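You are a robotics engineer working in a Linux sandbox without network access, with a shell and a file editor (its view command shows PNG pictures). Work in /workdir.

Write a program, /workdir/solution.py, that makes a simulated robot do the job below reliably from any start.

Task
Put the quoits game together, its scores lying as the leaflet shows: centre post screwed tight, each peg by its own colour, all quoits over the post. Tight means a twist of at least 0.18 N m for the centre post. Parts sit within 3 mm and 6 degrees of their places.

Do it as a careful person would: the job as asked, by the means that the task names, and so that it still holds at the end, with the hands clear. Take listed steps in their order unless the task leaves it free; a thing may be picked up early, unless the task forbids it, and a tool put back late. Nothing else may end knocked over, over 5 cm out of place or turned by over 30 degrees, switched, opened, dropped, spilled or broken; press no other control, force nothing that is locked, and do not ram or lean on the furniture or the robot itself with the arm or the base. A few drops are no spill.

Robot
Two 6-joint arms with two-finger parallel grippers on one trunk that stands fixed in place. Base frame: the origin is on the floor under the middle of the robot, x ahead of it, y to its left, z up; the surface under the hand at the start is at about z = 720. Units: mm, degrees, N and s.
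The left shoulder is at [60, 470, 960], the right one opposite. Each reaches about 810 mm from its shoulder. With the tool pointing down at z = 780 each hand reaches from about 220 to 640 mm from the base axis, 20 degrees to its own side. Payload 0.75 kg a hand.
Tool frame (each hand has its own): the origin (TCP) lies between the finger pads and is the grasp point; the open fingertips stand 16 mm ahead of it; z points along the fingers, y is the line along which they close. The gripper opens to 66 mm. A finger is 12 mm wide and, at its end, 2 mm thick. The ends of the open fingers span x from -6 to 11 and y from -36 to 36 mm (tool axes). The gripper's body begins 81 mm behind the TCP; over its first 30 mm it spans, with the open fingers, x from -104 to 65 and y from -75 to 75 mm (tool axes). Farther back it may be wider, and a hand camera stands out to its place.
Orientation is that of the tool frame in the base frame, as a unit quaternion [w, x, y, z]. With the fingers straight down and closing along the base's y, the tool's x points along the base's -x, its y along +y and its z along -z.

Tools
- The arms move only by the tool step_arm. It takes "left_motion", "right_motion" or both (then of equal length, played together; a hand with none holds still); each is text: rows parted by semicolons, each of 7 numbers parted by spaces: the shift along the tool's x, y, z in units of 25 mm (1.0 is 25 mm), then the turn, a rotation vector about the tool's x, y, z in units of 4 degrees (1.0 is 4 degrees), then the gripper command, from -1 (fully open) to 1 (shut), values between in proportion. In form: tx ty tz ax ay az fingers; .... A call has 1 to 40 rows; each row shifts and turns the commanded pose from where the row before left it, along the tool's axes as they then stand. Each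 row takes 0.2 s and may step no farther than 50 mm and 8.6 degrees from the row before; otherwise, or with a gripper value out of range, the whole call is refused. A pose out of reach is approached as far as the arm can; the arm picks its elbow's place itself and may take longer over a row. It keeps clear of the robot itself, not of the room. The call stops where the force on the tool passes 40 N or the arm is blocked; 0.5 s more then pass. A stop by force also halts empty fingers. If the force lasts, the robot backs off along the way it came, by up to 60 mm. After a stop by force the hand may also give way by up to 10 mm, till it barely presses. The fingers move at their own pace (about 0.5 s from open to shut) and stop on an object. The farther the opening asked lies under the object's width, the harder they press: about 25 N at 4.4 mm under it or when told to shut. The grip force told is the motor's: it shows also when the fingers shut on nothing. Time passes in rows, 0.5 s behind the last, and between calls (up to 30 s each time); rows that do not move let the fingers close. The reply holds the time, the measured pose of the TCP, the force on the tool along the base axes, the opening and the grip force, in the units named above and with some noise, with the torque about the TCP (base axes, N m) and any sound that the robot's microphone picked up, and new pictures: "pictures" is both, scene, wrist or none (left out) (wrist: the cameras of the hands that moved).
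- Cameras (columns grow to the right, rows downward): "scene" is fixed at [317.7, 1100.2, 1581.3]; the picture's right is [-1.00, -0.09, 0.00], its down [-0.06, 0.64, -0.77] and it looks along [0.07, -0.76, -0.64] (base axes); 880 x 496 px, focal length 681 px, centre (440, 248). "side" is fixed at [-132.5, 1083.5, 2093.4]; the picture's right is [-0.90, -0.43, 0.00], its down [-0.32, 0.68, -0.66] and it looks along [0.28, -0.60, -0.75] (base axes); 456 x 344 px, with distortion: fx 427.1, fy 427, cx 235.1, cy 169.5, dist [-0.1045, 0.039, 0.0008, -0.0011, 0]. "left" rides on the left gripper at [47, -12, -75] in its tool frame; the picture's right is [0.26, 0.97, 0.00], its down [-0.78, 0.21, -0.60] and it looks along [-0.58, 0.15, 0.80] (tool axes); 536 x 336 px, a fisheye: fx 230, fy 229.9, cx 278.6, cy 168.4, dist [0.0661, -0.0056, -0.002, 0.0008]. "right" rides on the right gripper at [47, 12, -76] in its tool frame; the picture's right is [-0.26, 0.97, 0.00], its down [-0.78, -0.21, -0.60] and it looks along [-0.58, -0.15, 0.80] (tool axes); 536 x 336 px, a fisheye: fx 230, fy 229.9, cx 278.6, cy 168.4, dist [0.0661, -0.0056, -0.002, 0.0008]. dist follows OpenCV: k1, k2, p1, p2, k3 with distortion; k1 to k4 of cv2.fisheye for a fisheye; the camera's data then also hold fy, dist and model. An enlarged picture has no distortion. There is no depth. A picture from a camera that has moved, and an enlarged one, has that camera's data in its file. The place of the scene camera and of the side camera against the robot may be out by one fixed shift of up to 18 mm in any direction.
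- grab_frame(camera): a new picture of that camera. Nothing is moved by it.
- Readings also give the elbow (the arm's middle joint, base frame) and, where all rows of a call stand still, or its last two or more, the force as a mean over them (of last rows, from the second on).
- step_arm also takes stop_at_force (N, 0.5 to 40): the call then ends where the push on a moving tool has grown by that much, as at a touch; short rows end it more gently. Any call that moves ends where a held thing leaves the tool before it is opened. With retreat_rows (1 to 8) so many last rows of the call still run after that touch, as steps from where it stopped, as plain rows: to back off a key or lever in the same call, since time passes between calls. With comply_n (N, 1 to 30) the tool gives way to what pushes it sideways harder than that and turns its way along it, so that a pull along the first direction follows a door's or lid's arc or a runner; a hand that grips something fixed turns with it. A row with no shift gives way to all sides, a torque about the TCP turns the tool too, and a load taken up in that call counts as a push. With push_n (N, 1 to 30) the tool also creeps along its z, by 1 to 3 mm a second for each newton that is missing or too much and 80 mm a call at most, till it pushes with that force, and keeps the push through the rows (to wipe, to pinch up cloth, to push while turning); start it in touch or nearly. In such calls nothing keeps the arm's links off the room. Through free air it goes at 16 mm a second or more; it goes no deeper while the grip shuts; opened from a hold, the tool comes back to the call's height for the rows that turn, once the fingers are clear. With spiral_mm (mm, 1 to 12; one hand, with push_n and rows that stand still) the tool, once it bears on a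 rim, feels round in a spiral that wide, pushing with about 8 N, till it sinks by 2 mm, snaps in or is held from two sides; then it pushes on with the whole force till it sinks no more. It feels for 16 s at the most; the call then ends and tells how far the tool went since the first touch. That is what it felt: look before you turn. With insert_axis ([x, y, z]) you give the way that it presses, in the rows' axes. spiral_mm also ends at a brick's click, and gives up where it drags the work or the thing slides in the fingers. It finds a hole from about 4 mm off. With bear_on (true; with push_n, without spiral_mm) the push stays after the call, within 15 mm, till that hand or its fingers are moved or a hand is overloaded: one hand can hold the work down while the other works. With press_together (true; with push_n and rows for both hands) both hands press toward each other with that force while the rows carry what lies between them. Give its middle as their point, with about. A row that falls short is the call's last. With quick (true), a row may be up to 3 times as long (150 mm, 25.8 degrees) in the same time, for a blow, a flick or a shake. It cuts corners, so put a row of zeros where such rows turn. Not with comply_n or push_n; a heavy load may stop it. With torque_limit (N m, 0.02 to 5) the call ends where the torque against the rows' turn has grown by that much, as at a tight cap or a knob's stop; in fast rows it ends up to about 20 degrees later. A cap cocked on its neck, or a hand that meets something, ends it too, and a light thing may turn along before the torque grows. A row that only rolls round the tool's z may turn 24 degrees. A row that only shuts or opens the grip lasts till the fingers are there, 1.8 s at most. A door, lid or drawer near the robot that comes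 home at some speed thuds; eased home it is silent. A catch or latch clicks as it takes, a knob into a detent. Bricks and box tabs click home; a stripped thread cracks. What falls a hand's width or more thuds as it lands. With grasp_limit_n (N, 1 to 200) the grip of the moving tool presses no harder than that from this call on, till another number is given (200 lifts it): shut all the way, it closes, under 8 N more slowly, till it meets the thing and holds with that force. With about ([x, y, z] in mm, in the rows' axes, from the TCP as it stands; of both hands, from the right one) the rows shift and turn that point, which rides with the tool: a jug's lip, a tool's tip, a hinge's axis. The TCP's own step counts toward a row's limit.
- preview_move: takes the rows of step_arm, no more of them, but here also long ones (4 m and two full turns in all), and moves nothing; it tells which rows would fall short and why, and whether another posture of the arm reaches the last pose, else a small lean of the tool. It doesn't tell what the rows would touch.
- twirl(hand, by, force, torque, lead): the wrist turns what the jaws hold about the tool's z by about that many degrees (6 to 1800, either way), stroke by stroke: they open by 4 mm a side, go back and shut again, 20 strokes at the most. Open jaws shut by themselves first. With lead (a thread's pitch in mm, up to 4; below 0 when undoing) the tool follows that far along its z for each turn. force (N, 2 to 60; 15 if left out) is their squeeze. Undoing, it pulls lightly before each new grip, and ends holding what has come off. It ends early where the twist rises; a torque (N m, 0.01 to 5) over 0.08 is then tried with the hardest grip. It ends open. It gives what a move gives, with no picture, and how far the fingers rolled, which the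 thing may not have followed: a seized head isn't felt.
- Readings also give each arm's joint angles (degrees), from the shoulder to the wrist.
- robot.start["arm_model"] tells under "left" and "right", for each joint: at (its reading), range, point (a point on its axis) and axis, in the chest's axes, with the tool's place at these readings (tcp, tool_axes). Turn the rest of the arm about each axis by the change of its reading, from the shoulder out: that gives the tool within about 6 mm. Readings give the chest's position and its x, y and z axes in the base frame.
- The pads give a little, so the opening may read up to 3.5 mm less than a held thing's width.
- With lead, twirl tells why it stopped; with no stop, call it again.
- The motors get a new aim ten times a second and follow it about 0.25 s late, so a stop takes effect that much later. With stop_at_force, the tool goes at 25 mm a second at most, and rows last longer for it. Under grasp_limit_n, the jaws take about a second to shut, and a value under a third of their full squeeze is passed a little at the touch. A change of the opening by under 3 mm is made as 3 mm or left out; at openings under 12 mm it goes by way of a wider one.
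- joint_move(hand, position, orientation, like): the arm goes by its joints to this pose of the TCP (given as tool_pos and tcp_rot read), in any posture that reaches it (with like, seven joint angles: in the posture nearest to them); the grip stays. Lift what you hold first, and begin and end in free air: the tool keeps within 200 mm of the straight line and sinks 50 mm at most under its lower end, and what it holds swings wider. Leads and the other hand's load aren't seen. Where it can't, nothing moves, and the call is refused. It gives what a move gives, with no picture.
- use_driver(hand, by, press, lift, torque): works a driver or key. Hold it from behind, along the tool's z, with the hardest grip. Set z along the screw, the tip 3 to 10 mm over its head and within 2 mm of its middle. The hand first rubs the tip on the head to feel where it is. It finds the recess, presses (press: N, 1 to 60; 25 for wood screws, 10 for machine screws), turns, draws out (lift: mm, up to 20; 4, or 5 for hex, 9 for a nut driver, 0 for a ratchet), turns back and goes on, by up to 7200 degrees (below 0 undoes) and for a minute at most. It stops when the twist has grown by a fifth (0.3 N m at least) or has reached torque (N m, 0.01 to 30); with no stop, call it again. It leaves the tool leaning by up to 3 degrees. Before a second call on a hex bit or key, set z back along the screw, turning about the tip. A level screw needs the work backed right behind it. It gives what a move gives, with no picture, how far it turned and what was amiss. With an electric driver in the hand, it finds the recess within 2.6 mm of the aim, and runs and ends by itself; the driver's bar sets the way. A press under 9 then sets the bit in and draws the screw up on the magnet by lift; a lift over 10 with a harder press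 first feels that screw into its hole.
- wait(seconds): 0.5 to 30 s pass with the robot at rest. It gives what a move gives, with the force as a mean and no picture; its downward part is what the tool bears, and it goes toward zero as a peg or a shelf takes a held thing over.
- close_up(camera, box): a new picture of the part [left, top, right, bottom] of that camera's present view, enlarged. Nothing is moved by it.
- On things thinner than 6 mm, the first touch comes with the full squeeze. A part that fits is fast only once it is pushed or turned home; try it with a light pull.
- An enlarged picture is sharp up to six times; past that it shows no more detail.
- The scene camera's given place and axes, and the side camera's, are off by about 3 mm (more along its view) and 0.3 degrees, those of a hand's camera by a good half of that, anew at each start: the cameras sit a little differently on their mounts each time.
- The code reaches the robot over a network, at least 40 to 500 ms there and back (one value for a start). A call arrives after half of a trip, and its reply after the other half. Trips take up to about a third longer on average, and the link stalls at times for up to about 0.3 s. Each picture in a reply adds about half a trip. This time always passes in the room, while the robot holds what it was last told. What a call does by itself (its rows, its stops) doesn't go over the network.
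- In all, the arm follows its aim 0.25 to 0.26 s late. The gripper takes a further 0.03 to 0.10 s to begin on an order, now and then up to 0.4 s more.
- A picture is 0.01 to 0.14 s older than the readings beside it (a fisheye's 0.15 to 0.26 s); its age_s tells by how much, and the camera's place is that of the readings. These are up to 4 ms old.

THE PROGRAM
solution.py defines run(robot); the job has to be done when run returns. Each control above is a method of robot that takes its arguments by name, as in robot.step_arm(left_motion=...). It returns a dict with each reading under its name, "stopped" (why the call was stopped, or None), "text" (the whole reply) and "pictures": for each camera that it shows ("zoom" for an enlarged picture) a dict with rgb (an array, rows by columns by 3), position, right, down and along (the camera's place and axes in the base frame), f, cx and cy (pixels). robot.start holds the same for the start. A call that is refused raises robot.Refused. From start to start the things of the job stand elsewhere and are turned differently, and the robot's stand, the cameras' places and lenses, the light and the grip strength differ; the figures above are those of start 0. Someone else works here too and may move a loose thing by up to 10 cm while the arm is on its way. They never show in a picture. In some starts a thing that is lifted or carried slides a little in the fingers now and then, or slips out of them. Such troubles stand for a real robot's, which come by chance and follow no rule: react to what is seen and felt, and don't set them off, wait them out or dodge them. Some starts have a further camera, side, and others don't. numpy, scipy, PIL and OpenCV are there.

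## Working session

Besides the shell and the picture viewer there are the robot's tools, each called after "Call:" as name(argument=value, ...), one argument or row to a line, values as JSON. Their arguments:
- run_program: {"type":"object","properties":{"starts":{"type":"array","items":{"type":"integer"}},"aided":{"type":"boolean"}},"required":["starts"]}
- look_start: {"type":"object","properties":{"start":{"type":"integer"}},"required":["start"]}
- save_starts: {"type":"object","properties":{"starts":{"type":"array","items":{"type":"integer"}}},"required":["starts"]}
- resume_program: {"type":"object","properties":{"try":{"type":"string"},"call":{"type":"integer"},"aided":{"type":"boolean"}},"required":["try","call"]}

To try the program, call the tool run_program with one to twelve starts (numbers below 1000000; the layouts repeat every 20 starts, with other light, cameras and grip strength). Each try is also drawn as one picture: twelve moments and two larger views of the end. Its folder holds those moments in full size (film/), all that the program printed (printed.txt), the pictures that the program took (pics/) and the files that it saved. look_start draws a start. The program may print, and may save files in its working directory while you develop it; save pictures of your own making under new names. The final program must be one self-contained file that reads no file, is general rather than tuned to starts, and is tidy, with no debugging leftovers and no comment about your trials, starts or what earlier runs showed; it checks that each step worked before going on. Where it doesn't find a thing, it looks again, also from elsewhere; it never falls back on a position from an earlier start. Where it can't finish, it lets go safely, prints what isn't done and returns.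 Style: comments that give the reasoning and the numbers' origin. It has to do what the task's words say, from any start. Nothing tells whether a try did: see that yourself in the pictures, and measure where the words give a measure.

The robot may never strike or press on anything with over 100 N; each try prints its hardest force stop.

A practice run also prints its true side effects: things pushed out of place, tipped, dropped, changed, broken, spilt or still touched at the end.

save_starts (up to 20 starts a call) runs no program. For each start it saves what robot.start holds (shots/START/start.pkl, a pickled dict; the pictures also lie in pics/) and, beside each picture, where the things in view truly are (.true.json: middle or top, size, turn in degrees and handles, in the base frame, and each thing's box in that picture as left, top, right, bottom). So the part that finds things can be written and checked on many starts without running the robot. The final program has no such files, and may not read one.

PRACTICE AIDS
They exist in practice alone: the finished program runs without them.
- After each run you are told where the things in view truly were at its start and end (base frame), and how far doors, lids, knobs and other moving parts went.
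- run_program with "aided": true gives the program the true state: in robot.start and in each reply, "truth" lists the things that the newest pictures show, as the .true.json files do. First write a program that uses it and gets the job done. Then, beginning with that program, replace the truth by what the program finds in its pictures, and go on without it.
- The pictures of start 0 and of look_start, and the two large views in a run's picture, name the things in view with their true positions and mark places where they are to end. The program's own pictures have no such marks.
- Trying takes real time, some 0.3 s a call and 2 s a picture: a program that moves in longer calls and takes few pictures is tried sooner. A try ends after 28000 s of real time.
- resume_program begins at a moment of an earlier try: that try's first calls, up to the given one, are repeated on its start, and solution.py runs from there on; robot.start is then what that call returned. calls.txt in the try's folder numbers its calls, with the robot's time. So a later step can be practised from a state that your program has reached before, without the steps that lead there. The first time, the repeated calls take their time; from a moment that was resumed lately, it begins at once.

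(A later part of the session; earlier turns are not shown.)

```bash
cd /workdir && cat parts/p4_world.py parts/p5_arm.py
```

```text
# ---------------------------------------------------------------------------------------------
# What is where. The joint readings are off by degrees and the parts fit within a millimetre, so
# one Kalman filter estimates the arms' errors, the cameras' mounts and all things' poses from the
# hand cameras' pictures. Hand and target are then known relative to each other.
# ---------------------------------------------------------------------------------------------

TABLE_HEIGHT = 720.0
# Standard deviations (x, y, z, then turns about them) of a pose ...
ANYWHERE = (40, 40, 0.3, 0.2, 0.2, 20)        # ... that lies flat on the table
FALLEN = (40, 40, 10, 10, 10, 20)             # ... that fell, perhaps onto something
NUDGED = (3, 3, 0.3, 0.2, 0.2, 2)             # ... that was just set down or worked on
SEATED = (0.5, 0.5, 4, 2, 2, 1)               # ... that is in its seat, but perhaps not home
IN_HAND = (1.5, 0.4, 1.5, 1.0, 3.0, 1.0)      # ... in the fingers, which fix y and the turns about x and z
PICTURE_FLOOR = (0.15, 0.15, 0.2, 0.1, 0.1, 0.06)  # ... from the best picture, as shapes are inexact
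GATE = 45.0  # chi-square, 6 degrees of freedom: beyond this a thing is taken to have moved
# Share of its edges that must fit to confirm a thing where it is expected, to find it elsewhere,
# and to leave no doubt. A wrong match (a peg on a label, a bar slid along itself) gets up to three quarters.
CONFIRMED, FOUND, CLEAN = 0.6, 0.82, 0.92


class Filter:
    def __init__(self):
        self.x, self.P = np.zeros(0), np.zeros((0, 0))

    def claim(self, sigmas):
        """Adds unknowns and returns their slice."""
        slot = slice(len(self.x), len(self.x) + len(sigmas))
        self.x, self.P = np.pad(self.x, (0, len(sigmas))), np.pad(self.P, (0, len(sigmas)))
        self.P[slot, slot] = np.diag(np.square(sigmas))
        return slot

    def carry(self, slot, J):
        """The slot's new errors are J times all the old errors."""
        F = np.eye(len(self.x))
        F[slot] = J
        self.P = F @ self.P @ F.T

    def update(self, measure, noise):
        """Iterated update; measure() gives a residual and its Jacobian. False if it fails the gate."""
        before = self.x
        for _ in range(3):
            residual, A = measure()
            innovation = A @ (self.x - before) - residual
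            weights = np.linalg.inv(A @ self.P @ A.T + noise)
            gain = self.P @ A.T @ weights
            self.x = before + gain @ innovation
        if innovation @ weights @ innovation > GATE:
            self.x = before
            return False
        keep = np.eye(len(before)) - gain @ A
        self.P = keep @ self.P @ keep.T + gain @ noise @ gain.T
        return True


class Frame:
    """A pose relative to a parent frame, with six unknowns of the filter for its error."""

    name, misses = "table", 0

    def __init__(self, kalman, parent, local, sigmas):
        self.kalman, self.parent, self.nominal, self.slot = kalman, parent, local, kalman.claim(sigmas)

    @property
    def local(self):
        return self.nominal @ twist(self.kalman.x[self.slot])

    @property
    def pose(self):
        return self.parent.pose @ self.local if self.parent else self.local

    def jacobian(self):
        """The twist of this frame for each of the filter's unknowns."""
        J = adjoint(inv(self.local)) @ self.parent.jacobian() if self.parent else np.zeros((6, len(self.kalman.x)))
        J[:, self.slot] += np.eye(6)
        return J

    def seen_from(self, other):
        """This frame's pose in the other, and the Jacobian of that."""
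        M = inv(other.pose) @ self.pose
        return M, self.jacobian() - adjoint(inv(M)) @ other.jacobian()


class Tool:
    """A hand's true tool frame: the read joint angles, plus fixed offsets, plus a part that
    changes with posture (sag, play in the gears) and is forgotten over about 40 degrees."""

    OFFSETS = np.array([2.0, 1.5, 1.5, 3.0, 3.0, 5.0])
    WANDER = np.array([0.12, 0.15, 0.15, 0.3, 0.25, 0.3])

    def __init__(self, kalman, kinematics, read):
        self.kalman, self.kinematics, self.q = kalman, kinematics, kinematics.inverse(read)
        self.offsets, self.wander = kalman.claim(self.OFFSETS), kalman.claim(self.WANDER)

    @property
    def error(self):
        return self.kalman.x[self.offsets] + self.kalman.x[self.wander]

    @property
    def pose(self):
        return self.kinematics.forward(self.q + self.error)

    def jacobian(self):
        back, J = inv(self.pose), np.zeros((6, len(self.kalman.x)))
        columns = [untwist(back @ self.kinematics.forward(self.q + self.error + 0.01 * e)) / 0.01 for e in np.eye(6)]
        J[:, self.offsets] = J[:, self.wander] = np.transpose(columns)
        return J

    def moved(self, read):
        q = self.kinematics.inverse(read)
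        kept = np.exp(-np.linalg.norm(q - self.q) / 40)
        self.q, kalman = q, self.kalman
        kalman.x[self.wander] *= kept
        kalman.carry(self.wander, kept * np.eye(len(kalman.x))[self.wander])
        kalman.P[self.wander, self.wander] += np.diag((1 - kept ** 2) * self.WANDER ** 2)

    def strained(self):
        """Pressing takes up the play in the gears, which the readings don't show."""
        self.kalman.P[self.wander, self.wander] += np.diag(4 * self.WANDER ** 2)


class Thing(Frame):
    """stances are the poses in which it can rest on the table, at x = y = 0. sprawls are the tilts
    and heights at which a fall may leave it besides: on a bar, or leaning on an edge or in a hole."""

    def __init__(self, kalman, name, shape, stances, sprawls=()):
        super().__init__(kalman, None, np.eye(4), np.zeros(6))
        self.name, self.shape, self.stances = name, shape, stances
        self.sprawls = [pose(ry(tilt), height * UP) for tilt, height in sprawls]
        self.wooden = KINDS.index("wood") in shape.samples[:, 18]
        self.seen = None     # the last view that showed it
        self.misses = 0      # pictures in a row that should have shown it here and didn't
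        self.fallen = False

    @property
    def known(self):
        return self.parent is not None

    @property
    def missing(self):
        return not self.known or self.misses > 0

    @property
    def whereabouts(self):
        return FALLEN if self.fallen else ANYWHERE

    def lineage(self):
        return [self] + (self.parent.lineage() if isinstance(self.parent, Thing) else [])

    def upright(self):
        return self.shape.round and self.pose[2, 2] > 0.7

    def slipped(self):
        """Poses in the tool frame that it may have come to by sliding and swinging in the fingers."""
        pivot, slides = shift(*PAD), [(0, 0), (0, 6), (0, -6), (0, 12), (6, 0), (-6, 0)]
        if self.shape.round and not self.wooden:  # a pin stays in the fingers till its end has passed
            slides += [(0, z) for z in (20, 28, 36, 44)]
        return [pivot @ pose(ry(swing), (x, 0, z)) @ inv(pivot) @ self.local
                for swing in range(-24, 25, 6) for x, z in slides]

    def cocked(self):
        """Poses on the cross that a peg may have stuck in."""
        plumb = self.levelled(self.local)
        tilts = [np.eye(3)] + [rot(7 * rz(way)[:, 0]) for way in range(0, 360, 60)]
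        return [pose(tilt @ plumb[:3, :3], (*plumb[:2, 3], BAR_HEIGHT - depth)) for tilt in tilts for depth in (15, 8)]

    def reversed(self, local):
        middle = shift(*self.shape.marks[0][1])
        return local @ middle @ pose(rx(180)) @ inv(middle)

    def resting(self):
        """The stance nearest to how it lies now."""
        return max(self.stances, key=lambda stance: stance[2, :3] @ self.pose[2, :3])

    def levelled(self, T):
        """The pose T, turned so that it lies level or stands plumb."""
        axis = T[:3, 2]
        lying = self.shape.round and abs(axis[2]) < 0.7
        return pose(turn_onto(axis, axis * (1, 1, 0) if lying else UP) @ T[:3, :3], T[:3, 3])

    def spread(self, sigmas, local):
        """Covariance of a twist of the pose local, from deviations along its parent's axes."""
        held = isinstance(self.parent, Tool)  # then it turns about the TCP, else about itself
        A = adjoint(inv(local) if held else pose(local[:3, :3].T)) * sigmas
        A[5] *= not self.shape.round
        return A @ A.T + 1e-6 * np.eye(6)

    def put(self, parent, local, sigmas):
        self.parent, self.nominal, self.misses = parent, local, 0
        self.kalman.x[self.slot] = 0
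        self.kalman.carry(self.slot, 0)
        self.loosen(sigmas)

    def loosen(self, sigmas):
        self.kalman.P[self.slot, self.slot] += self.spread(sigmas, self.local)


class View:
    """A picture, the frame of the camera that took it, and the things that may hide others."""

    def __init__(self, picture, camera, things):
        self.picture, self.camera, self.things = picture, camera, things

    def visibility(self, thing, M):
        """A test for points of a thing that is at about M: in the open, and hidden by no other?"""
        T, eye = self.camera.pose @ M, self.camera.pose[:3, 3]
        others = []
        for other in self.things:
            if other.known and other is not thing and not other.misses:
                # What is mounted on the thing goes wherever the thing is tried.
                place = T @ inv(thing.pose) @ other.pose if thing in other.lineage() else other.pose
                others.append((inv(place), other))

        def visible(points, pixels):
            shown = sample(self.picture.clear, pixels) > 0.9
            ends = apply(T, points)
            for back, other in others:
                # An edge is not hidden by what it rests on, but wood doesn't show before wood.
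                beyond, shape = 150 if thing.wooden and other.wooden else -5, other.shape
                start, stop = apply(back, eye), apply(back, ends + beyond * unit(ends - eye))
                near = np.linalg.norm(np.cross(unit(stop - start), shape.middle - start), axis=1) < shape.size + 2
                rows = np.flatnonzero(shown & near)
                for planes in shape.solids if len(rows) else ():
                    shown[rows] &= ~blocked(start, stop[rows], planes, 1.2)
            return shown
        return visible

    def reach(self, thing, M, spread):
        """Pixels by which spread lets the thing's edges stray (3 sigma)."""
        stray = np.sqrt(np.trace(spread[:3, :3]) + np.trace(spread[3:, 3:]) * np.radians(thing.shape.size) ** 2)
        return 2 + 3 * stray * self.picture.focal[0] / np.linalg.norm(apply(M, thing.shape.middle))

    def fit(self, thing, M, spread):
        reaches = [r for r in (12, 7, 4) if r < 1.4 * self.reach(thing, M, spread)] + [2.5, 2]
        return self.picture.fit(thing.shape, M, spread, self.visibility(thing, M), reaches)


class World:
    def __init__(self):
        self.kalman = kalman = Filter()
        self.table = Frame(kalman, None, shift(z=TABLE_HEIGHT), (0, 0, 2, 0.05, 0.05, 0))
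        flat, propped = [np.eye(4)], [(0, 12), (0, BAR_HEIGHT)]
        self.lower = Thing(kalman, "lower bar", bar_shape(True, ("red", "blue")), flat, propped)
        self.upper = Thing(kalman, "upper bar", bar_shape(False, ("yellow", "green")), flat, propped)
        self.post = Thing(kalman, "centre post", post_shape(), [pose(ry(90), POST_RADIUS * UP)],
                          [(90, POST_RADIUS + BAR_HEIGHT), (70, POST_RADIUS), (110, 45)])
        self.pegs = [Thing(kalman, colour + " peg", peg_shape(colour), [shift(z=RACK_FLOOR)],
                           [(90, PEG_RADIUS + BAR_HEIGHT), (70, TENON_RADIUS), (110, 36), (32, 20)]) for colour in COLOURS]
        self.quoits = [Thing(kalman, "quoit %d" % n, ring_shape(), [shift(z=ROPE_RADIUS)],
                             [(0, ROPE_RADIUS + BAR_HEIGHT), (22, 20)]) for n in (1, 2, 3)]
        self.rack = Thing(kalman, "rack", rack_shape(), flat)
        self.leaflet = Thing(kalman, "leaflet", leaflet_shape(), flat)
        self.kit = [self.lower, self.upper, *self.pegs, self.post, *self.quoits]
        self.things = self.kit + [self.rack, self.leaflet]

    def absorb(self, frame, camera, fit):
        """Updates the filter with a fitted pose of the frame."""
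        strength, axes = np.linalg.eigh(fit.H)
        root, axes = np.sqrt(strength[strength > 1e-4]), axes[:, strength > 1e-4]
        L = root[:, None] * axes.T

        def measure():
            M, J = frame.seen_from(camera)
            return L @ untwist(inv(fit.pose) @ M) + axes.T @ fit.g / root, L @ J
        return self.kalman.update(measure, np.eye(len(L)) + (L * np.square(PICTURE_FLOOR)) @ L.T)

    def track(self, thing, view):
        """Refines a thing that is where it should be. True if so, False if it plainly isn't there,
        None if the picture doesn't show enough of that place."""
        M, J = thing.seen_from(view.camera)
        sight = apply(thing.pose, thing.shape.middle) - view.camera.pose[:3, 3]
        if np.linalg.norm(sight) > 150 and unit(sight)[2] > -0.45:  # far off and seen edge-on
            return None
        spread = J @ self.kalman.P @ J.T + np.diag(np.square(NUDGED)) / 25
        vague = thing.parent is self.table and (thing.misses or view.reach(thing, M, spread) > 14)
        fit = view.fit(thing, M, spread)
        if fit.in_view < 24:
            return None
        if fit.quality > CLEAN and self.absorb(thing, view.camera, fit):
            return True
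        rivals, sigmas = ((thing.slipped(), IN_HAND) if isinstance(thing.parent, Tool) else
                          (thing.cocked(), SEATED) if thing in self.pegs and thing.parent is self.lower else ([], None))
        fits = [(view.fit(thing, M @ inv(thing.local) @ rival, spread + thing.spread(sigmas, rival)), rival) for rival in rivals]
        needed = CLEAN if fit.quality > CLEAN else max(FOUND, fit.quality + 0.06)
        better = [(other, rival) for other, rival in fits if other.in_view > 0.6 * fit.in_view and other.quality > needed]
        if better:
            best, rival = max(better, key=lambda pair: pair[0].quality)
            return self.relocate(thing, thing.parent, rival, 2 * np.array(sigmas), view, best)
        if fit.quality > (FOUND if vague else CONFIRMED) and self.absorb(thing, view.camera, fit):
            return True
        return False if fit.in_view > 45 or (fit.in_view > 30 and fit.quality < 0.45) else None

    def relocate(self, thing, parent, local, sigmas, view, fit):
        """Forgets where the thing was and takes it to be where it was fitted, if that can be."""
        before = thing.parent, thing.nominal, thing.misses, self.kalman.x.copy(), self.kalman.P.copy()
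        thing.put(parent, local, sigmas)
        if self.absorb(thing, view.camera, fit):
            return True
        thing.parent, thing.nominal, thing.misses, self.kalman.x, self.kalman.P = before
        return False

    def guesses(self, thing, view):
        """Resting poses, in the table's frame, that put the thing on patches of its colours."""
< truncated lines 303-429 >
...least
# ---------------------------------------------------------------------------------------------
# One arm: moving it to true poses, gripping, and looking with its camera.
# ---------------------------------------------------------------------------------------------

class Setback(Exception):
    """A step did not go as planned; look again and start it anew."""


class Arm:
    PLATFORM_X, PLATFORM_Z = 174.0, 824.0  # front edge and top of the plate that the arms stand on
    COLUMN = 125.0                         # the controller keeps this far from the arm's own base
    # Each joint is a spring with friction; both were read off its lag behind the command.
    STIFFNESS = np.array([0.75, 4.6, 4.0, 0.18, 0.65, 0.18])  # N m for each degree
    FRICTION = np.array([0.3, 0.55, 0.35, 0.2, 0.1, 0.25])    # degrees by which it trails

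    def __init__(self, robot, world, hand):
        start = robot.start
        self.robot, self.world, self.hand = robot, world, hand
        self.kinematics = Kinematics(start["arm_model"][hand], np.array(start["chest position"]))
        self.command = self.read_pose(start)
        self.sag = np.zeros(6)         # commanded less read joint angles, were there no friction
        self.opening = self.width = FULL_OPENING  # as ordered, and as read
        self.grip = None               # the hold that the fingers have, or were last told to take
        self.tint, self.parked = Picture.TABLE_TINT, False
        self.mount = inv(self.command) @ camera_pose(start["pictures"][hand])
        self.tool = Tool(world.kalman, self.kinematics, self.command)
        self.camera = Frame(world.kalman, self.tool, self.mount, (2.5, 2.5, 2.5, 0.2, 0.2, 0.2))
        self.fingers = Frame(world.kalman, self.tool, np.eye(4), np.zeros(6))

    def read_pose(self, reply):
        return pose(Rotation.from_quat(np.roll(reply[self.hand + "_tcp_rot"], -1)).as_matrix(),
                    reply[self.hand + "_tool_pos"])

    @property
    def pose(self):
        return self.tool.pose

    @property
    def held(self):
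        return next((thing for thing in self.world.kit if thing.parent is self.tool), None)

    def away(self, thing):
        return np.linalg.norm(thing.pose[:3, 3] - self.kinematics.shoulder)

    def holds(self, thing):
        return thing.shape.span[0] < self.width < thing.shape.span[1]

    # Looking

    def find_fingers(self, data):
        """The camera sits a few mm off its nominal mount; the fingertips in its picture tell how."""
        picture = Picture(data)
        picture.classify(self.tint)
        M, J = self.fingers.seen_from(self.camera)
        fit = picture.fit(gripper_shape(round(self.width)), M, J @ self.world.kalman.P @ J.T + 0.01 * np.eye(6),
                          lambda points, _: np.ones(len(points), bool), (9, 4, 2, 2))
        return fit.quality > 0.7 and self.world.absorb(self.fingers, self.camera, fit)

    def look(self, data=None):
        data = data or self.robot.grab_frame(camera=self.hand)["pictures"][self.hand]
        self.tool.moved(camera_pose(data) @ inv(self.mount))
        picture = Picture(data)
        picture.mask(inv(self.camera.local), gripper_shape(round(self.width)).solids[:4])
        self.tint = picture.classify(self.tint)
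        view = View(picture, self.camera, self.world.things)
        self.world.take_in(view)
        return view

    # Calls to the robot

    def note(self, reply):
        self.reply, self.width, self.parked = reply, reply[self.hand + "_width"], False
        self.tool.moved(self.read_pose(reply))
        return reply

    def play(self, path, **options):
        """Runs commanded joint angles as rows. Returns why the robot stopped early, or None."""
        grip = 1 - 2 * self.opening / FULL_OPENING
        for first in range(0, len(path), 40):
            poses = [self.command] + [self.kinematics.forward(q) for q in path[first:first + 40]]
            rows = [(*untwist(inv(A) @ B) / np.repeat([25, 4], 3), grip) for A, B in zip(poses, poses[1:])]
            motion = "; ".join(" ".join("%.6f" % v for v in row) for row in rows)
            try:
                reply = self.note(self.robot.step_arm(**{self.hand + "_motion": motion}, **options))
            except self.robot.Refused as why:
                raise Setback("a move was refused: %s" % why) from None
            # After a stop the controller starts anew from where the tool is.
            self.command = self.read_pose(reply) if reply["stopped"] else poses[-1]
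            if reply["stopped"]:
                return reply["stopped"]
        return None

    def run(self, path, touching=False):
        """A move that must go through. In free air, the joints that moved in its last rows show
        their sag, and the others bound it."""
        stopped = self.play(path)
        if stopped:
            raise Setback("the %s arm stopped: %s" % (self.hand, stopped))
        if self.held and not self.holds(self.held):
            raise Setback("the %s slipped out" % self.held.name)
        if not touching:
            went, lag = path[-1] - path[max(0, len(path) - 6)], self.aim - self.tool.q
            self.sag = np.where(abs(went) > 2 * self.FRICTION + 0.3, lag - np.sign(went) * self.FRICTION,
                                np.clip(self.sag, lag - self.FRICTION, lag + self.FRICTION))

    @property
    def aim(self):
        return self.kinematics.inverse(self.command)

    def set_fingers(self, opening):
        self.opening = opening
        self.play([self.aim] * 4)

    def release(self):
        self.set_fingers(self.grip.opening)
        self.grip = None

    # Paths, as lists of true joint angles

    def joints(self, T):
        return self.kinematics.inverse(T, spare=4.0)

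    @staticmethod
    def rows(A, B, stride):
        """Rows needed from A to B: stride mm each, and turns well within the 8.6 degrees allowed."""
        return max(distance(A, B) / stride, np.linalg.norm(rotvec(A[:3, :3].T @ B[:3, :3])) / 7)

    def line(self, A, B, stride):
        n, move = int(self.rows(A, B, stride)) + 1, untwist(inv(A) @ B)
        return [self.joints(A @ twist(move * k / n)) for k in range(1, n + 1)]

    def arc(self, a, b, stride):
        """Straight in joint space, which keeps off the joints' limits."""
        poses = [self.kinematics.forward(q) for q in np.linspace(a, b, 9)]
        n = int(8 * max(self.rows(A, B, stride) for A, B in zip(poses, poses[1:]))) + 1
        return list(np.linspace(a, b, n + 1)[1:])

    def commands(self, path, way=0.0):
        """What to command for true joint angles, with each joint going that way (-1 to 1)."""
        return [q - self.tool.error + self.sag + way * self.FRICTION for q in path]

    def cloud(self, opening, load=None):
        """Points on the gripper and on its load (a thing and its pose), in the tool frame."""
        points = gripper_shape(round(opening)).cloud
        return np.vstack([points, apply(load[1], load[0].shape.cloud)]) if load else points

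    def in_range(self, T, reserve=8.0):
        return 170 < np.linalg.norm(self.kinematics.wrist(T)) < self.kinematics.stretch - reserve

    def reaches(self, T, opening, reserve=8.0):
        """Can the arm take this pose, with some mm and degrees in reserve for corrections?"""
        k = self.kinematics
        if not self.in_range(T, reserve):
            return False
        q = k.inverse(T)
        read = q - self.tool.error
        spare = reserve * np.array([1, 0.3, 1, 1, 1, 1])  # a degree at the shoulder is 10 mm at the tool
        if (read < k.low + spare).any() or (read > k.high - spare).any() or read[4] < 15:  # a straight wrist is singular
            return False
        return self.off_body(q, self.cloud(opening)) > reserve / 2

    def off_body(self, q, points):
        """Clearance of points of the tool frame from the robot itself, both truly and by the
        readings, which the controller goes by."""
        points = np.vstack([apply(self.kinematics.forward(q - error), points) for error in (0, self.tool.error)])
        return min(np.maximum(points[:, 0] - self.PLATFORM_X, points[:, 2] - self.PLATFORM_Z).min(),
                   np.linalg.norm((points - self.kinematics.shoulder)[:, :2], axis=1).min() - self.COLUMN)

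    def room(self, path, points):
        """Least clearance along a path, from the things, the table and the robot itself."""
        least, table = 60.0, self.world.table.pose[2, 3]
        for q in path:
            read = q - self.tool.error
            if (read < self.kinematics.low).any() or (read > self.kinematics.high).any():
                return -1.0
            there = apply(self.kinematics.forward(q), points)
            least = min(least, there[:, 2].min() - table, self.world.clearance(there, [self.held]), self.off_body(q, points))
        return least

    def travel(self, goal, opening=None):
        """Goes up, across and down to the goal, as low as leaves 25 mm of room on the way across."""
        held, start = self.held, self.pose
        points = self.cloud(max(self.width, opening or 0), held and (held, held.local))
        routes = []
        for height in (0, 840, 880, 920, 960, 1000, 1050):
            A, B = (shift(z=max(0, height - T[2, 3])) @ T for T in (start, goal))
            rise, fall = self.line(start, A, 20), self.line(B, goal, 20)
            a, b = self.joints(A), self.joints(B)
            # The TCP goes straight, or else the arm folds in on the way to get round the leaflet.
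            straight = [self.joints(pose(self.kinematics.forward(a + s * (b - a))[:3, :3], (A + s * (B - A))[:3, 3]))
                        for s in (1 / 3, 2 / 3)]
            for via in (straight, [], [(a + b) / 2 + (0, -25, 30, 0, 0, 0)]):
                corners = [a, *via, b]
                across = [q for one, other in zip(corners, corners[1:]) for q in self.arc(one, other, 32)]
                room = self.room([a] + across, points)
                routes.append((room, rise, across, fall))
                if room > 25:
                    break
            if room > 25:
                break
        room, rise, across, fall = max(routes, key=lambda route: route[0])
        if room < 5:
            raise Setback("no clear way for the %s arm" % self.hand)
        opening = self.opening if opening is None else opening
        if opening != self.opening:
            self.run(self.commands(rise))
            self.opening, rise = opening, []
        # A repeated row at each corner lets the arm, which trails by a row, get there.
        self.run(self.commands(rise + rise[-1:] + across + across[-1:] + fall + fall[-1:]))

    def error(self, goal, point):
        """How far the tool is from the goal: mm at a point of the tool frame, and degrees."""
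        T = self.pose
        return apply(goal, point) - apply(T, point), rotvec(goal[:3, :3] @ T[:3, :3].T)

    def settle(self, goal, point, tolerance):
        """Brings a point of the tool frame to within the tolerance of where goal() has it.

        The tool arrives by a slow descent, and every joint going the way it will go in the descent
        that follows, so that its friction is already taken up. The joints stick and slip by about
        0.1 degree, so the approach is repeated, with the mean sag so far, till one lands well."""
        def miss():
            offset, turn = self.error(goal(), point)
            return max(np.linalg.norm(offset * (1, 1, 0.3)), 2 * (np.linalg.norm(turn) - 0.3))

        sags = []
        for attempt in range(10):
            T = goal()
            if not self.reaches(T, self.opening, 1.0):
                raise Setback("the target has got out of reach")
            above = shift(z=10) @ T
            ease = np.clip((self.joints(shift(z=-15) @ T) - self.joints(above)) / 0.4, -1, 1)
            way = np.where(ease > -0.02, 1.0, -1.0)
            first, back = self.commands([self.joints(above)], way)[0], way * (2 * self.FRICTION + 0.9)
            descent = self.commands(self.line(above, T, 2.6), ease)
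            self.run(self.arc(self.aim, first - back, 16) + [first - back * (k / 5) ** 2 for k in range(5, -1, -1)]
                     + descent + descent[-1:])
            sags.append(self.aim - self.tool.q - ease * self.FRICTION)
            self.sag, allowed = np.mean(sags, axis=0), tolerance * (1 + attempt / 8)
            if attempt in (0, 9) or miss() < allowed:  # else the readings alone show it to be off
                self.look()
                if miss() < allowed:
                    break

    def slide(self, goals, stride=8.0, touching=False):
        """Short straight moves through the goals. A joint that hardly has to turn is left at ease."""
        commands = []
        for A, B in zip([self.pose] + goals, goals):
            path = self.line(A, B, stride)
            commands += self.commands(path + path[-1:], np.clip((path[-1] - self.joints(A)) / 0.4, -1, 1))
        self.run(commands, touching)

    def lift(self, height, stride=10.0):
        self.slide([shift(z=height) @ self.pose], stride)

    def press(self, force, point, goal=None):
        """Leans straight down on a point of the tool frame: each joint is commanded as far beyond
        where it stands, or where the goal has it, as it gives under that force. Merely commanding
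        a lower pose would bend the arm so that the tool shoves outward by 0.7 mm for each newton.
        No force takes the load off again."""
        q = self.tool.q + self.tool.error
        heights = np.array([apply(self.kinematics.forward(q + 0.01 * e), point)[2] for e in np.eye(6)])
        levers = (apply(self.pose, point)[2] - heights) / np.radians(0.01) / 1000
        aim = self.commands([q if goal is None else self.joints(goal)])[0] + force * levers / self.STIFFNESS
        self.run(list(np.linspace(self.aim, np.append(aim[:5], self.aim[5]), 5)[1:]), touching=True)
        self.tool.strained()

    def push_down(self, forces, point, goal):
        """Presses a point of the tool frame down toward where the goal has it, with these forces in
        turn. The joints' friction lets it stray sideways, which cocks a peg; the aim makes up for that."""
        lead, offset = np.zeros(2), self.error(goal, point)[0]
        for force in forces:
            self.press(force, point, shift(*lead, max(-offset[2] - 3, -1)) @ goal)
            offset = self.error(goal, point)[0]
            dbg("     push", force, offset, self.reply[self.hand + "_contact_force"], self.width)
            dbg("PEGS", self)
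            lead = np.clip(lead + 0.6 * offset[:2], -4, 4)
            if offset[2] > 6:  # it has slid off
                break
        self.press(0, point)

    def roll(self, angle, pace, **options):
        """Turns the last joint alone to that angle, pace degrees a row."""
        goal = np.append(self.aim[:5], angle)
        return self.play(list(np.linspace(self.aim, goal, int(abs(angle - self.aim[5]) / pace) + 2)[1:]) + [goal], **options)
```

```bash
cd /workdir && sed -n 298,430p parts/p4_world.py; cat parts/p6_plan.py
```

```text
        thing.parent, thing.nominal, thing.misses, self.kalman.x, self.kalman.P = before
        return False

    def guesses(self, thing, view):
        """Resting poses, in the table's frame, that put the thing on patches of its colours."""
        picture, eye = view.picture, inv(self.table.pose) @ view.camera.pose
        grid = np.array(list(itertools.product((-6, 0, 6), (-6, 0, 6), (0,))))
        scored = []
        for (kind, mark), stance in itertools.product(thing.shape.marks, thing.stances + thing.sprawls * thing.fallen):
            upright = thing.shape.round and stance[2, 2] > 0.99
            moves = np.vstack([grid, 2 * grid, grid / 2]) if upright else grid
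            for ray in picture.blobs(kind)[:12 if upright else 4] @ eye[:3, :3].T:
                if ray[2] > -0.4:  # flatter than 24 degrees: too far off for a fit
                    continue
                spot = eye[:3, 3] + ray * (apply(stance, mark)[2] - eye[2, 3]) / ray[2]
                around = spot + [rz(angle)[:, 0] * 65 for angle in range(0, 360, 15)]
                table, paper = (sample(picture.maps[KINDS.index(k)], picture.project(apply(inv(eye), around))).sum()
                                for k in ("table", "paper"))
                if paper > 2 * table:  # a drawing on the leaflet
                    continue
                tries, gap = [], np.clip(np.linalg.norm(spot - eye[:3, 3]) / 65, 4, 6)  # 3.5 px
                for yaw in [0] if upright else range(0, 360, 12 if thing.shape.round else 4):
                    T = pose(rz(yaw)) @ stance
                    T[:3, 3] += spot - apply(T, mark)
                    scores = picture.agreement(thing.shape, inv(eye) @ T, moves @ eye[:3, :3], gap)
                    tries.append((scores.max(), shift(*moves[scores.argmax()]) @ T))
                scored.append(max(tries, key=lambda pair: pair[0]))
        return [T for score, T in sorted(scored, key=lambda pair: -pair[0]) if score > 0.3][:5]

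    def search(self, thing, view):
        """Seeks a thing anywhere on the table in this picture, and moves it there if found."""
        table, J = self.table.seen_from(view.camera)
        twins = [t for t in self.quoits if thing in self.quoits and t is not thing and t.known and not t.misses]
        found = []
        for local in self.guesses(thing, view):
            lying = thing.shape.round and local[2, 2] < 0.5  # then either end may be the dome
            for option in [local] + [thing.reversed(local)] * bool(lying):
                A = adjoint(inv(option)) @ J
                spread = A @ self.kalman.P @ A.T + thing.spread(np.minimum(thing.whereabouts, (4, 4, 6, 6, 6, 4)), option)
                fit = view.fit(thing, table @ option, spread)
                T = view.camera.pose @ fit.pose
                if (fit.in_view > 30 and fit.quality > FOUND and self.within_reach(T)
                        and all(distance(T, t.pose) > RING_RADIUS for t in twins)):
                    as_before = lying and thing.known and T[:3, 2] @ thing.pose[:3, 2] > 0.9
                    found.append(((fit.quality + 0.2 * as_before) * min(fit.in_view, 80), fit, option))
        if not found:
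            return False
        _, fit, local = max(found, key=lambda entry: entry[0])
        if thing.known and not thing.shape.round and self.absorb(thing, view.camera, fit):
            return True  # it was the camera's place that was off
        return self.relocate(thing, self.table, local, thing.whereabouts, view, fit)

    def tell_ends(self, pin, view):
        """Turns a lying pin end for end if it fits better so. Only a close view from above tells:
        seen aslant, the flat end looks as round as the dome."""
        M, J = pin.seen_from(view.camera)
        other = pin.reversed(pin.local)
        flip = inv(pin.local) @ other
        spread, A = J @ self.kalman.P @ J.T + pin.spread(NUDGED, pin.local), adjoint(inv(flip))
        same, turned_round = view.fit(pin, M, spread), view.fit(pin, M @ flip, A @ spread @ A.T)
        dbg("ENDS", same.in_view, same.quality, turned_round.in_view, turned_round.quality)
        if turned_round.quality > max(same.quality, FOUND):
            self.relocate(pin, self.table, other, pin.whereabouts, view, turned_round)

    def lose(self, thing):
        """The thing has left the fingers or its seat. It is first sought below where it was."""
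        if thing in self.pegs and len(thing.stances) == 1:
            thing.stances.append(pose(ry(90), PEG_RADIUS * UP))
        below = shift(*(inv(self.table.pose) @ thing.pose)[:2, 3]) @ pose(rz(heading(thing.pose[:, 0])))
        thing.put(self.table, below @ thing.stances[0], NUDGED)
        thing.misses, thing.fallen = 1, True

    @staticmethod
    def within_reach(T):
        """Rules out like things on other tables: no arm gets farther out than this."""
        return 120 < T[0, 3] < 900 and abs(T[1, 3]) < 720

    def take_in(self, view):
        """Learns what a picture tells. Large things come first, as they best steady the camera."""
        for thing in self.kit + [self.rack]:
            there = self.track(thing, view) if thing.known else None
            lost = not thing.known or (thing.parent is self.table and (there is False or thing.misses))
            if not there and lost and thing is not self.rack and self.search(thing, view):
                there = True
            if there:
                thing.seen, thing.misses = view, 0
            elif there is False:
                thing.misses += 1
        if self.upper.parent is self.lower and self.lower.seen is not view:  # either bar vouches for the cross
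            self.lower.misses = 0 if self.upper.seen is view else max(self.lower.misses, self.upper.misses)
        for one, other in itertools.combinations(self.quoits, 2):
            if one.parent is other.parent is self.table and distance(one.pose, other.pose) < RING_RADIUS:
                other.parent = None  # the same quoit, found twice

    def fit_rack(self):
        """The rack lies centred under its row of pegs."""
        feet = np.array([peg.local[:3, 3] for peg in self.pegs]) * (1, 1, 0)
        row = np.linalg.svd(feet - feet.mean(0))[2][0]
        self.rack.put(self.table, pose(rz(heading(row)), feet.mean(0)), NUDGED)

    def fit_leaflet(self, views):
        """Finds the leaflet, which faces the robot from behind the kit: first on a coarse grid,
        then on finer ones. views holds pairs of a picture and its camera's pose."""
        best, spans = np.array([640.0, 100.0, 0.0]), np.array([240.0, 420.0, 24.0])
        for step in (12.0, 4.0, 1.5):
            xs, ys, yaws = (np.arange(-span, span + 1e-6, size) + middle for middle, span, size
                            in zip(best, spans, (step, step, step / 3)))
            spots, middle = np.array(list(itertools.product(xs, ys, [0]))), np.array([*best[:2], 0])
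            scores = np.array([sum(picture.agreement(self.leaflet.shape, inv(eye) @ self.table.pose @ pose(rz(yaw), middle),
                                                     (spots - middle) @ eye[:3, :3], step + 2) for picture, eye in views)
                               for yaw in yaws])
            turn, spot = np.unravel_index(scores.argmax(), scores.shape)
            best, spans = np.array([*spots[spot, :2], yaws[turn]]), 1.5 * np.array([step, step, step / 3])
        self.leaflet.put(self.table, pose(rz(best[2]), (*best[:2], 0)), NUDGED)
        return scores.max() / len(views)

    def touching(self, thing, T):
        """The things that it lies on or against when it is at T."""
        points = apply(T, thing.shape.cloud)
        return [other for other in self.things
                if other is not thing and self.clearance(points, [t for t in self.things if t is not other]) < 4]

    def clearance(self, points, ignore=()):
        """Least distance of the points from the known things, counted up to 60 mm."""
        least = 60.0
        for thing in self.things:
            if thing.known and thing not in ignore:
                near = apply(inv(thing.pose), points)
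                near = near[np.linalg.norm(near - thing.shape.middle, axis=1) < thing.shape.size + least]
                for planes in thing.shape.solids if len(near) else ():
                    least = min(least, (near @ planes[:, :3].T + planes[:, 3]).max(1).min())
        return least
# ---------------------------------------------------------------------------------------------
# Choosing an arm, a grip and a place.
# ---------------------------------------------------------------------------------------------

# tool: the tool's pose in the thing's frame. opening: of the fingers before and after the hold.
Grip = collections.namedtuple("Grip", "cost tool opening")
Move = collections.namedtuple("Move", "arm grip place")


def low_grip(point, R, floor, opening):
    """A tool pose with the axes R, its pads over the point and its lowest corner at the height floor."""
    across = opening / 2 + FINGER_AT_TIP[3]
    tips = [(x, y, FINGERTIP) for x in FINGER_AT_TIP[:2] for y in (-across, across)]
    return pose(R, (*(point - R @ PAD)[:2], floor - (tips @ R.T)[:, 2].min()))


def turned(T, step=15):
    """The place T at all turns about its z."""
    return [T @ pose(rz(angle)) for angle in range(0, 360, step)]


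def lean_cost(lean):
    return (lean / 15) ** 2


class Planner:
    def __init__(self, world, arms):
        self.world, self.arms = world, arms
        self.edges = None  # the lines that bound the table top
        self.site = None   # the lower bar's pose in the finished game

    def grips(self, thing, T, purpose):
        """Ways to hold the thing when it is at T, the most sure-footed first."""
        world, T, options = self.world, thing.levelled(T), []
        floor = apply(T, thing.shape.cloud)[:, 2].min()
        # By the robot's platform, the gripper's rails may have room only if it is canted sideways.
        if thing in (world.lower, world.upper):
            # 44 mm from the middle the fingers just clear the other bar; for a mere carry the
            # upper bar is best held at its balance point.
            spots = (-44, 44, -60, 60) if purpose == "fit" else (-36, 36, -60, 60, *[0] * (thing is world.upper))
            ways = list(itertools.product(spots, (0, 12, -12, 24, -24, 36), [0]))
            ways += itertools.product((-36, 36), (0, 20, -20, 36), (8, -8, 15, -15, 21, -21) * (purpose == "carry"))
            for (spot, lean, cant), flip in itertools.product(ways, (0, 180)):
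                R, opening = looking_down(heading(T[:, 0]) + flip, lean, cant), 54 if cant else 62
                tool = low_grip(apply(T, (spot, 0, 0)), R, floor + (1 if cant else 5), BAR_WIDTH)
                # With the joint on their far side from the camera, the fingers hide most of the other bar.
                hidden = purpose == "fit" and (inv(tool) @ T)[0, 3] < 0
                blind = hidden * (3 if lean < 0 and abs(spot) + lean < 40 else 12)
                options.append((lean_cost(lean) + (spot / 30) ** 2 + abs(cant) + blind, tool, opening))
        elif thing in world.quoits:
            for yaw, lean in itertools.product(range(0, 360, 15), (0, 12, -12, 22, -22, 30)):
                options.append((lean_cost(lean), low_grip(T[:3, 3], looking_down(yaw, lean), floor + 0.5, 33), 33))
        elif purpose == "press":
            # The fingertips, a little apart, centre on the dome; when they lean, their lower edge bears.
            for yaw, lean in itertools.product(range(0, 360, 15), (0, 10, -10, 20, -20, 30)):
                R, tip = looking_down(yaw, lean), (3 + np.clip(lean / 4, -3.5, 3.5), 0, FINGERTIP)
                options.append((2 * lean_cost(lean), pose(R, apply(T, PEG_LENGTH * UP) - R @ tip), 5))
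        else:
            radius, length = (POST_RADIUS, POST_LENGTH) if thing is world.post else (PEG_RADIUS, PEG_LENGTH)
            if T[2, 2] > 0.7:
                leans = (0,) if purpose == "screw" else (0, 10, -10, 20, -20, 30)
                for yaw, lean in itertools.product(range(0, 360, 15), leans):
                    R = looking_down(yaw, lean)
                    tool = pose(R, apply(T, (72 if thing is world.post else 42) * UP) - R @ (PAD * (purpose != "screw", 1, 1)))
                    options.append((lean_cost(lean), tool, 2 * radius + 18))
            else:
                # To stand a pin up, the hand leans toward its foot and ends leaning the other way.
                ways = ([(180, 40, 0), (180, 30, 0), (0, -28, 0), (180, 20, 0), (0, -20, 0)] if purpose == "stand"
                        else itertools.product((0, 180), (0, 15, -15, 30), (0, 14, -14, 26, -26, 36, -36)))
                spot = length - radius - 16 if purpose == "stand" else length / 2
                for flip, lean, cant in ways:
                    R, opening = looking_down(heading(T[:, 2]) + flip, lean, cant), 2 * radius + (11 if cant else 22)
                    tool = low_grip(apply(T, spot * UP), R, floor + (1 if cant else 2.5), 2 * radius)
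                    options.append((lean_cost(45 * (purpose == "stand") - abs(lean)) + abs(cant) / 3, tool, opening))
        return sorted((Grip(cost, inv(T) @ tool, opening) for cost, tool, opening in options), key=lambda g: g.cost)

    def strain(self, arm, T, opening, thing, hover, near=()):
        """A cost for handling the thing at the tool pose T and hover mm above it; None where it
        can't be done. The fingers, but not the gripper's body, may come close to what is in near."""
        if not (arm.reaches(T, opening) and arm.reaches(shift(z=hover) @ T, opening, 4.0)):
            return None
        points = apply(T, arm.cloud(opening))
        body = points[arm.cloud(opening)[:, 2] < -40]
        room = min(self.world.clearance(np.vstack([points, points + hover * UP]), [thing, *near]),
                   body[:, 2].min() - self.world.table.pose[2, 3])
        if room < 4 or (near and self.world.clearance(body, [thing]) < 4):
            return None
        k = arm.kinematics
        q = k.inverse(T)
        # A stretched arm is stiff along itself and sags; a wound-up wrist has no roll to spare.
        return (3 * ramp(room, 20, 4) + 3 * ramp(np.linalg.norm(k.wrist(T)), k.stretch - 50, k.stretch - 8)
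                + (q[5] / 150) ** 2 + 2 * ramp(q[4], 40, 15))

    def direct(self, thing, places, purpose, near=(), T=None):
        """The cost of the best single move of the thing to one of the places, and that move. It
        starts from T, or else from where the thing is, which may be in a hand."""
        holder = next((arm for arm in self.arms if arm.held is thing and T is None), None)
        T = thing.pose if T is None else T
        if holder:
            grip = Grip(0, inv(thing.local), holder.grip.opening)
            options = [(grip, holder)] * bool(purpose != "screw" or grip.tool[2, 2] < -0.99)
        else:
            options = itertools.product(self.grips(thing, T, purpose), self.arms)
        props = self.world.touching(thing, T) if thing.fallen else ()
        best = np.inf, None
        for grip, arm in options:
            if grip.cost + 0.8 >= best[0]:  # no later grip can be much better
                break
            spots = [place for place in places if arm.in_range(place @ grip.tool)]
            pick = None if not spots else 0 if holder else self.strain(arm, T @ grip.tool, grip.opening, thing, 35, props)
            for place in spots if pick is not None and grip.cost + pick < best[0] else ():
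                tool = place @ grip.tool
                put = self.strain(arm, tool, grip.opening, thing, 45, near)
                if put is None:
                    continue
                if thing in self.world.pegs and purpose != "press":
                    # A peg is drawn into its hole along the closing line and has to centre itself
                    # across it; the arm is stiff toward its shoulder and gives way sideways.
                    put += 2 * (tool[:3, 1] @ unit(np.cross(UP, tool[:3, 3] - arm.kinematics.shoulder))) ** 2
                if grip.cost + pick + put + arm.parked / 2 < best[0]:
                    best = grip.cost + pick + put + arm.parked / 2, Move(arm, grip, place)
        return best

    def relayed(self, thing, places, purpose, near=()):
        """The next move toward one of the places: straight there, or else to a spot on the table
        from where another grip or the other arm gets it there."""
        best, found = self.direct(thing, places, purpose, near), 0
        # A cost of 9 is as bad as handling it twice. A peg won't stand on its tenon.
        if best[0] > 9 and not (thing in self.world.pegs and thing.upright()):
            between = (thing.pose[:3, 3] + places[0][:3, 3]) / 2
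            for variants in itertools.islice(self.spots(thing, thing.resting(), between), 80):
                for T in variants[:1] if thing.upright() else variants:
                    first, move = self.direct(thing, variants if thing.upright() else [T], "carry")
                    total = first + 5 + (self.direct(thing, places, purpose, near, T)[0] if move else np.inf)
                    found += total < np.inf
                    if total < best[0]:
                        best = total, move
                if found > 8:
                    break
        return best[1]

    def map_table(self, views):
        """The table top is the hull of the largest patch that the pictures show in its colour."""
        grid = np.stack(np.broadcast_arrays(np.arange(Arm.PLATFORM_X, 950, 10)[:, None], np.arange(-800, 800, 10),
                                            self.world.table.pose[2, 3]), -1)
        votes = 0
        for picture, eye in views:
            pixels = picture.project(apply(inv(eye), grid))
            votes += sample(picture.clear, pixels) * (sample(picture.maps[KINDS.index("table")], pixels) - 0.6)
        patches = cv2.morphologyEx((votes > 0).astype(np.uint8), cv2.MORPH_OPEN, np.ones((3, 3)))
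        _, labels, stats, _ = cv2.connectedComponentsWithStats(cv2.morphologyEx(patches, cv2.MORPH_CLOSE, np.ones((1, 11))))
        self.edges = ConvexHull(grid[labels == 1 + stats[1:, cv2.CC_STAT_AREA].argmax(), :2]).equations

    def on_table(self, points):
        return (points[:, :2] @ self.edges[:, :2].T + self.edges[:, 2]).max() < -15

    def cross_lines(self, T):
        """Points along the middle lines of both bars, for a lower bar at T."""
        along = np.linspace(-BAR_HALF + 10, BAR_HALF - 10, 14)[:, None]
        return apply(T, np.vstack([along * (1, 0, 0), along * (0, 1, 0)]) + 12 * UP)

    def gap_to_cross(self, T, points):
        return np.linalg.norm(self.cross_lines(T)[:, None, :2] - points[:, :2], axis=2).min() - BAR_WIDTH / 2

    def in_the_way(self, T, moving):
        """The loose things that a cross at T would come too near."""
        world = self.world
        loose = [world.post, *world.quoits] + [world.upper] * moving
        return [t for t in loose if t.parent is world.table and self.gap_to_cross(T, apply(t.pose, t.shape.cloud)) < 14]

    def spots(self, thing, stance, near):
        """Yields free places on the table, first those near a point and in easy reach; each is a
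        list of turned variants."""
        world = self.world
        site = world.lower.pose if world.upper.parent is world.lower else self.site
        grid = np.array(list(itertools.product(range(270, 640, 30), range(-540, 640, 30), [0])))
        out = np.min([np.linalg.norm((grid - arm.kinematics.shoulder)[:, :2], axis=1) for arm in self.arms], axis=0)
        rank = np.linalg.norm((grid - near)[:, :2], axis=1) + 2 * np.maximum(out - 540, 0) + 2 * np.maximum(310 - grid[:, 0], 0)
        upright = thing.shape.round and stance[2, 2] > 0.7
        for point in grid[np.argsort(rank)]:
            variants = []
            for T in [turn @ stance for turn in turned(np.eye(4), 30)]:
                T = world.table.pose @ shift(*(point - apply(T, thing.shape.middle) * (1, 1, 0))) @ T
                points = apply(T, thing.shape.cloud[::3])
                if (upright and variants) or (
                        self.on_table(points) and world.clearance(points, [thing]) > 24
                        and (site is None or thing is world.lower or self.gap_to_cross(site, points) > 24)):
                    variants.append(T)
                elif upright:
                    break
            if variants:
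                yield variants

    def choose_site(self):
        """Chooses the lower bar's place, and returns whether it has to be moved there. The arm by
        the rack must reach all four holes, and the other arm should get to the post with the quoits."""
        world, lower, upper = self.world, self.world.lower, self.world.upper
        near, far = sorted((arm.kinematics for arm in self.arms),
                           key=lambda k: np.linalg.norm(k.shoulder - world.rack.pose[:3, 3]))
        loose = [t for t in world.kit if t not in world.pegs]
        grid = itertools.product(range(330, 560, 20), range(-20, 340, 20), range(0, 90, 15))
        rated = []
        for T in [lower.pose] + [world.table.pose @ pose(rz(yaw), (x, y, 0)) for x, y, yaw in grid]:
            moving = bool(distance(T, lower.pose) > 0)
            holes = apply(T, [(HOLE_AT, 0, 0), (-HOLE_AT, 0, 0), (0, HOLE_AT, 0), (0, -HOLE_AT, 0)])
            # Distances beyond the arms' stretch; leaning the hand by 15 degrees makes up for 50 mm.
            farthest = np.linalg.norm((holes - near.shoulder)[:, :2], axis=1).max() - near.stretch
            middle, across = (np.linalg.norm((T[:3, 3] - k.shoulder)[:2]) - k.stretch for k in (near, far))
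            if farthest > 45 or middle > -45 or holes[:, 0].min() < 245 or not self.on_table(holes):
                continue
            room = world.clearance(self.cross_lines(T), loose) - BAR_WIDTH / 2
            if room > 15:
                rated.append((3 * moving + 6 * ramp(farthest, -65, 45) ** 2 + 4 * ramp(across, 0, 80)
                              + 3 * ramp(holes[:, 0].min(), 280, 245) + 4 * ramp(room, 38, 15)
                              + 1.5 * len(self.in_the_way(T, moving)), moving, T))
        best = np.inf, False
        for cost, moving, place in sorted(rated, key=lambda entry: entry[0])[:12]:
            for T in turned(place, 90) if moving else [place]:
                handling = [self.direct(upper, [T @ pose(rz(90))], "fit", loose, upper.pose)[0],
                            self.direct(lower, [T], "carry", loose)[0] if moving else 0]
                total = cost + np.minimum(handling, 12).sum() / 4  # 12: by way of the table
                if total < best[0]:
                    best, self.site = (total, moving), T
        if not rated:
            raise Setback("there is no room for the cross")
        return best[1]
```

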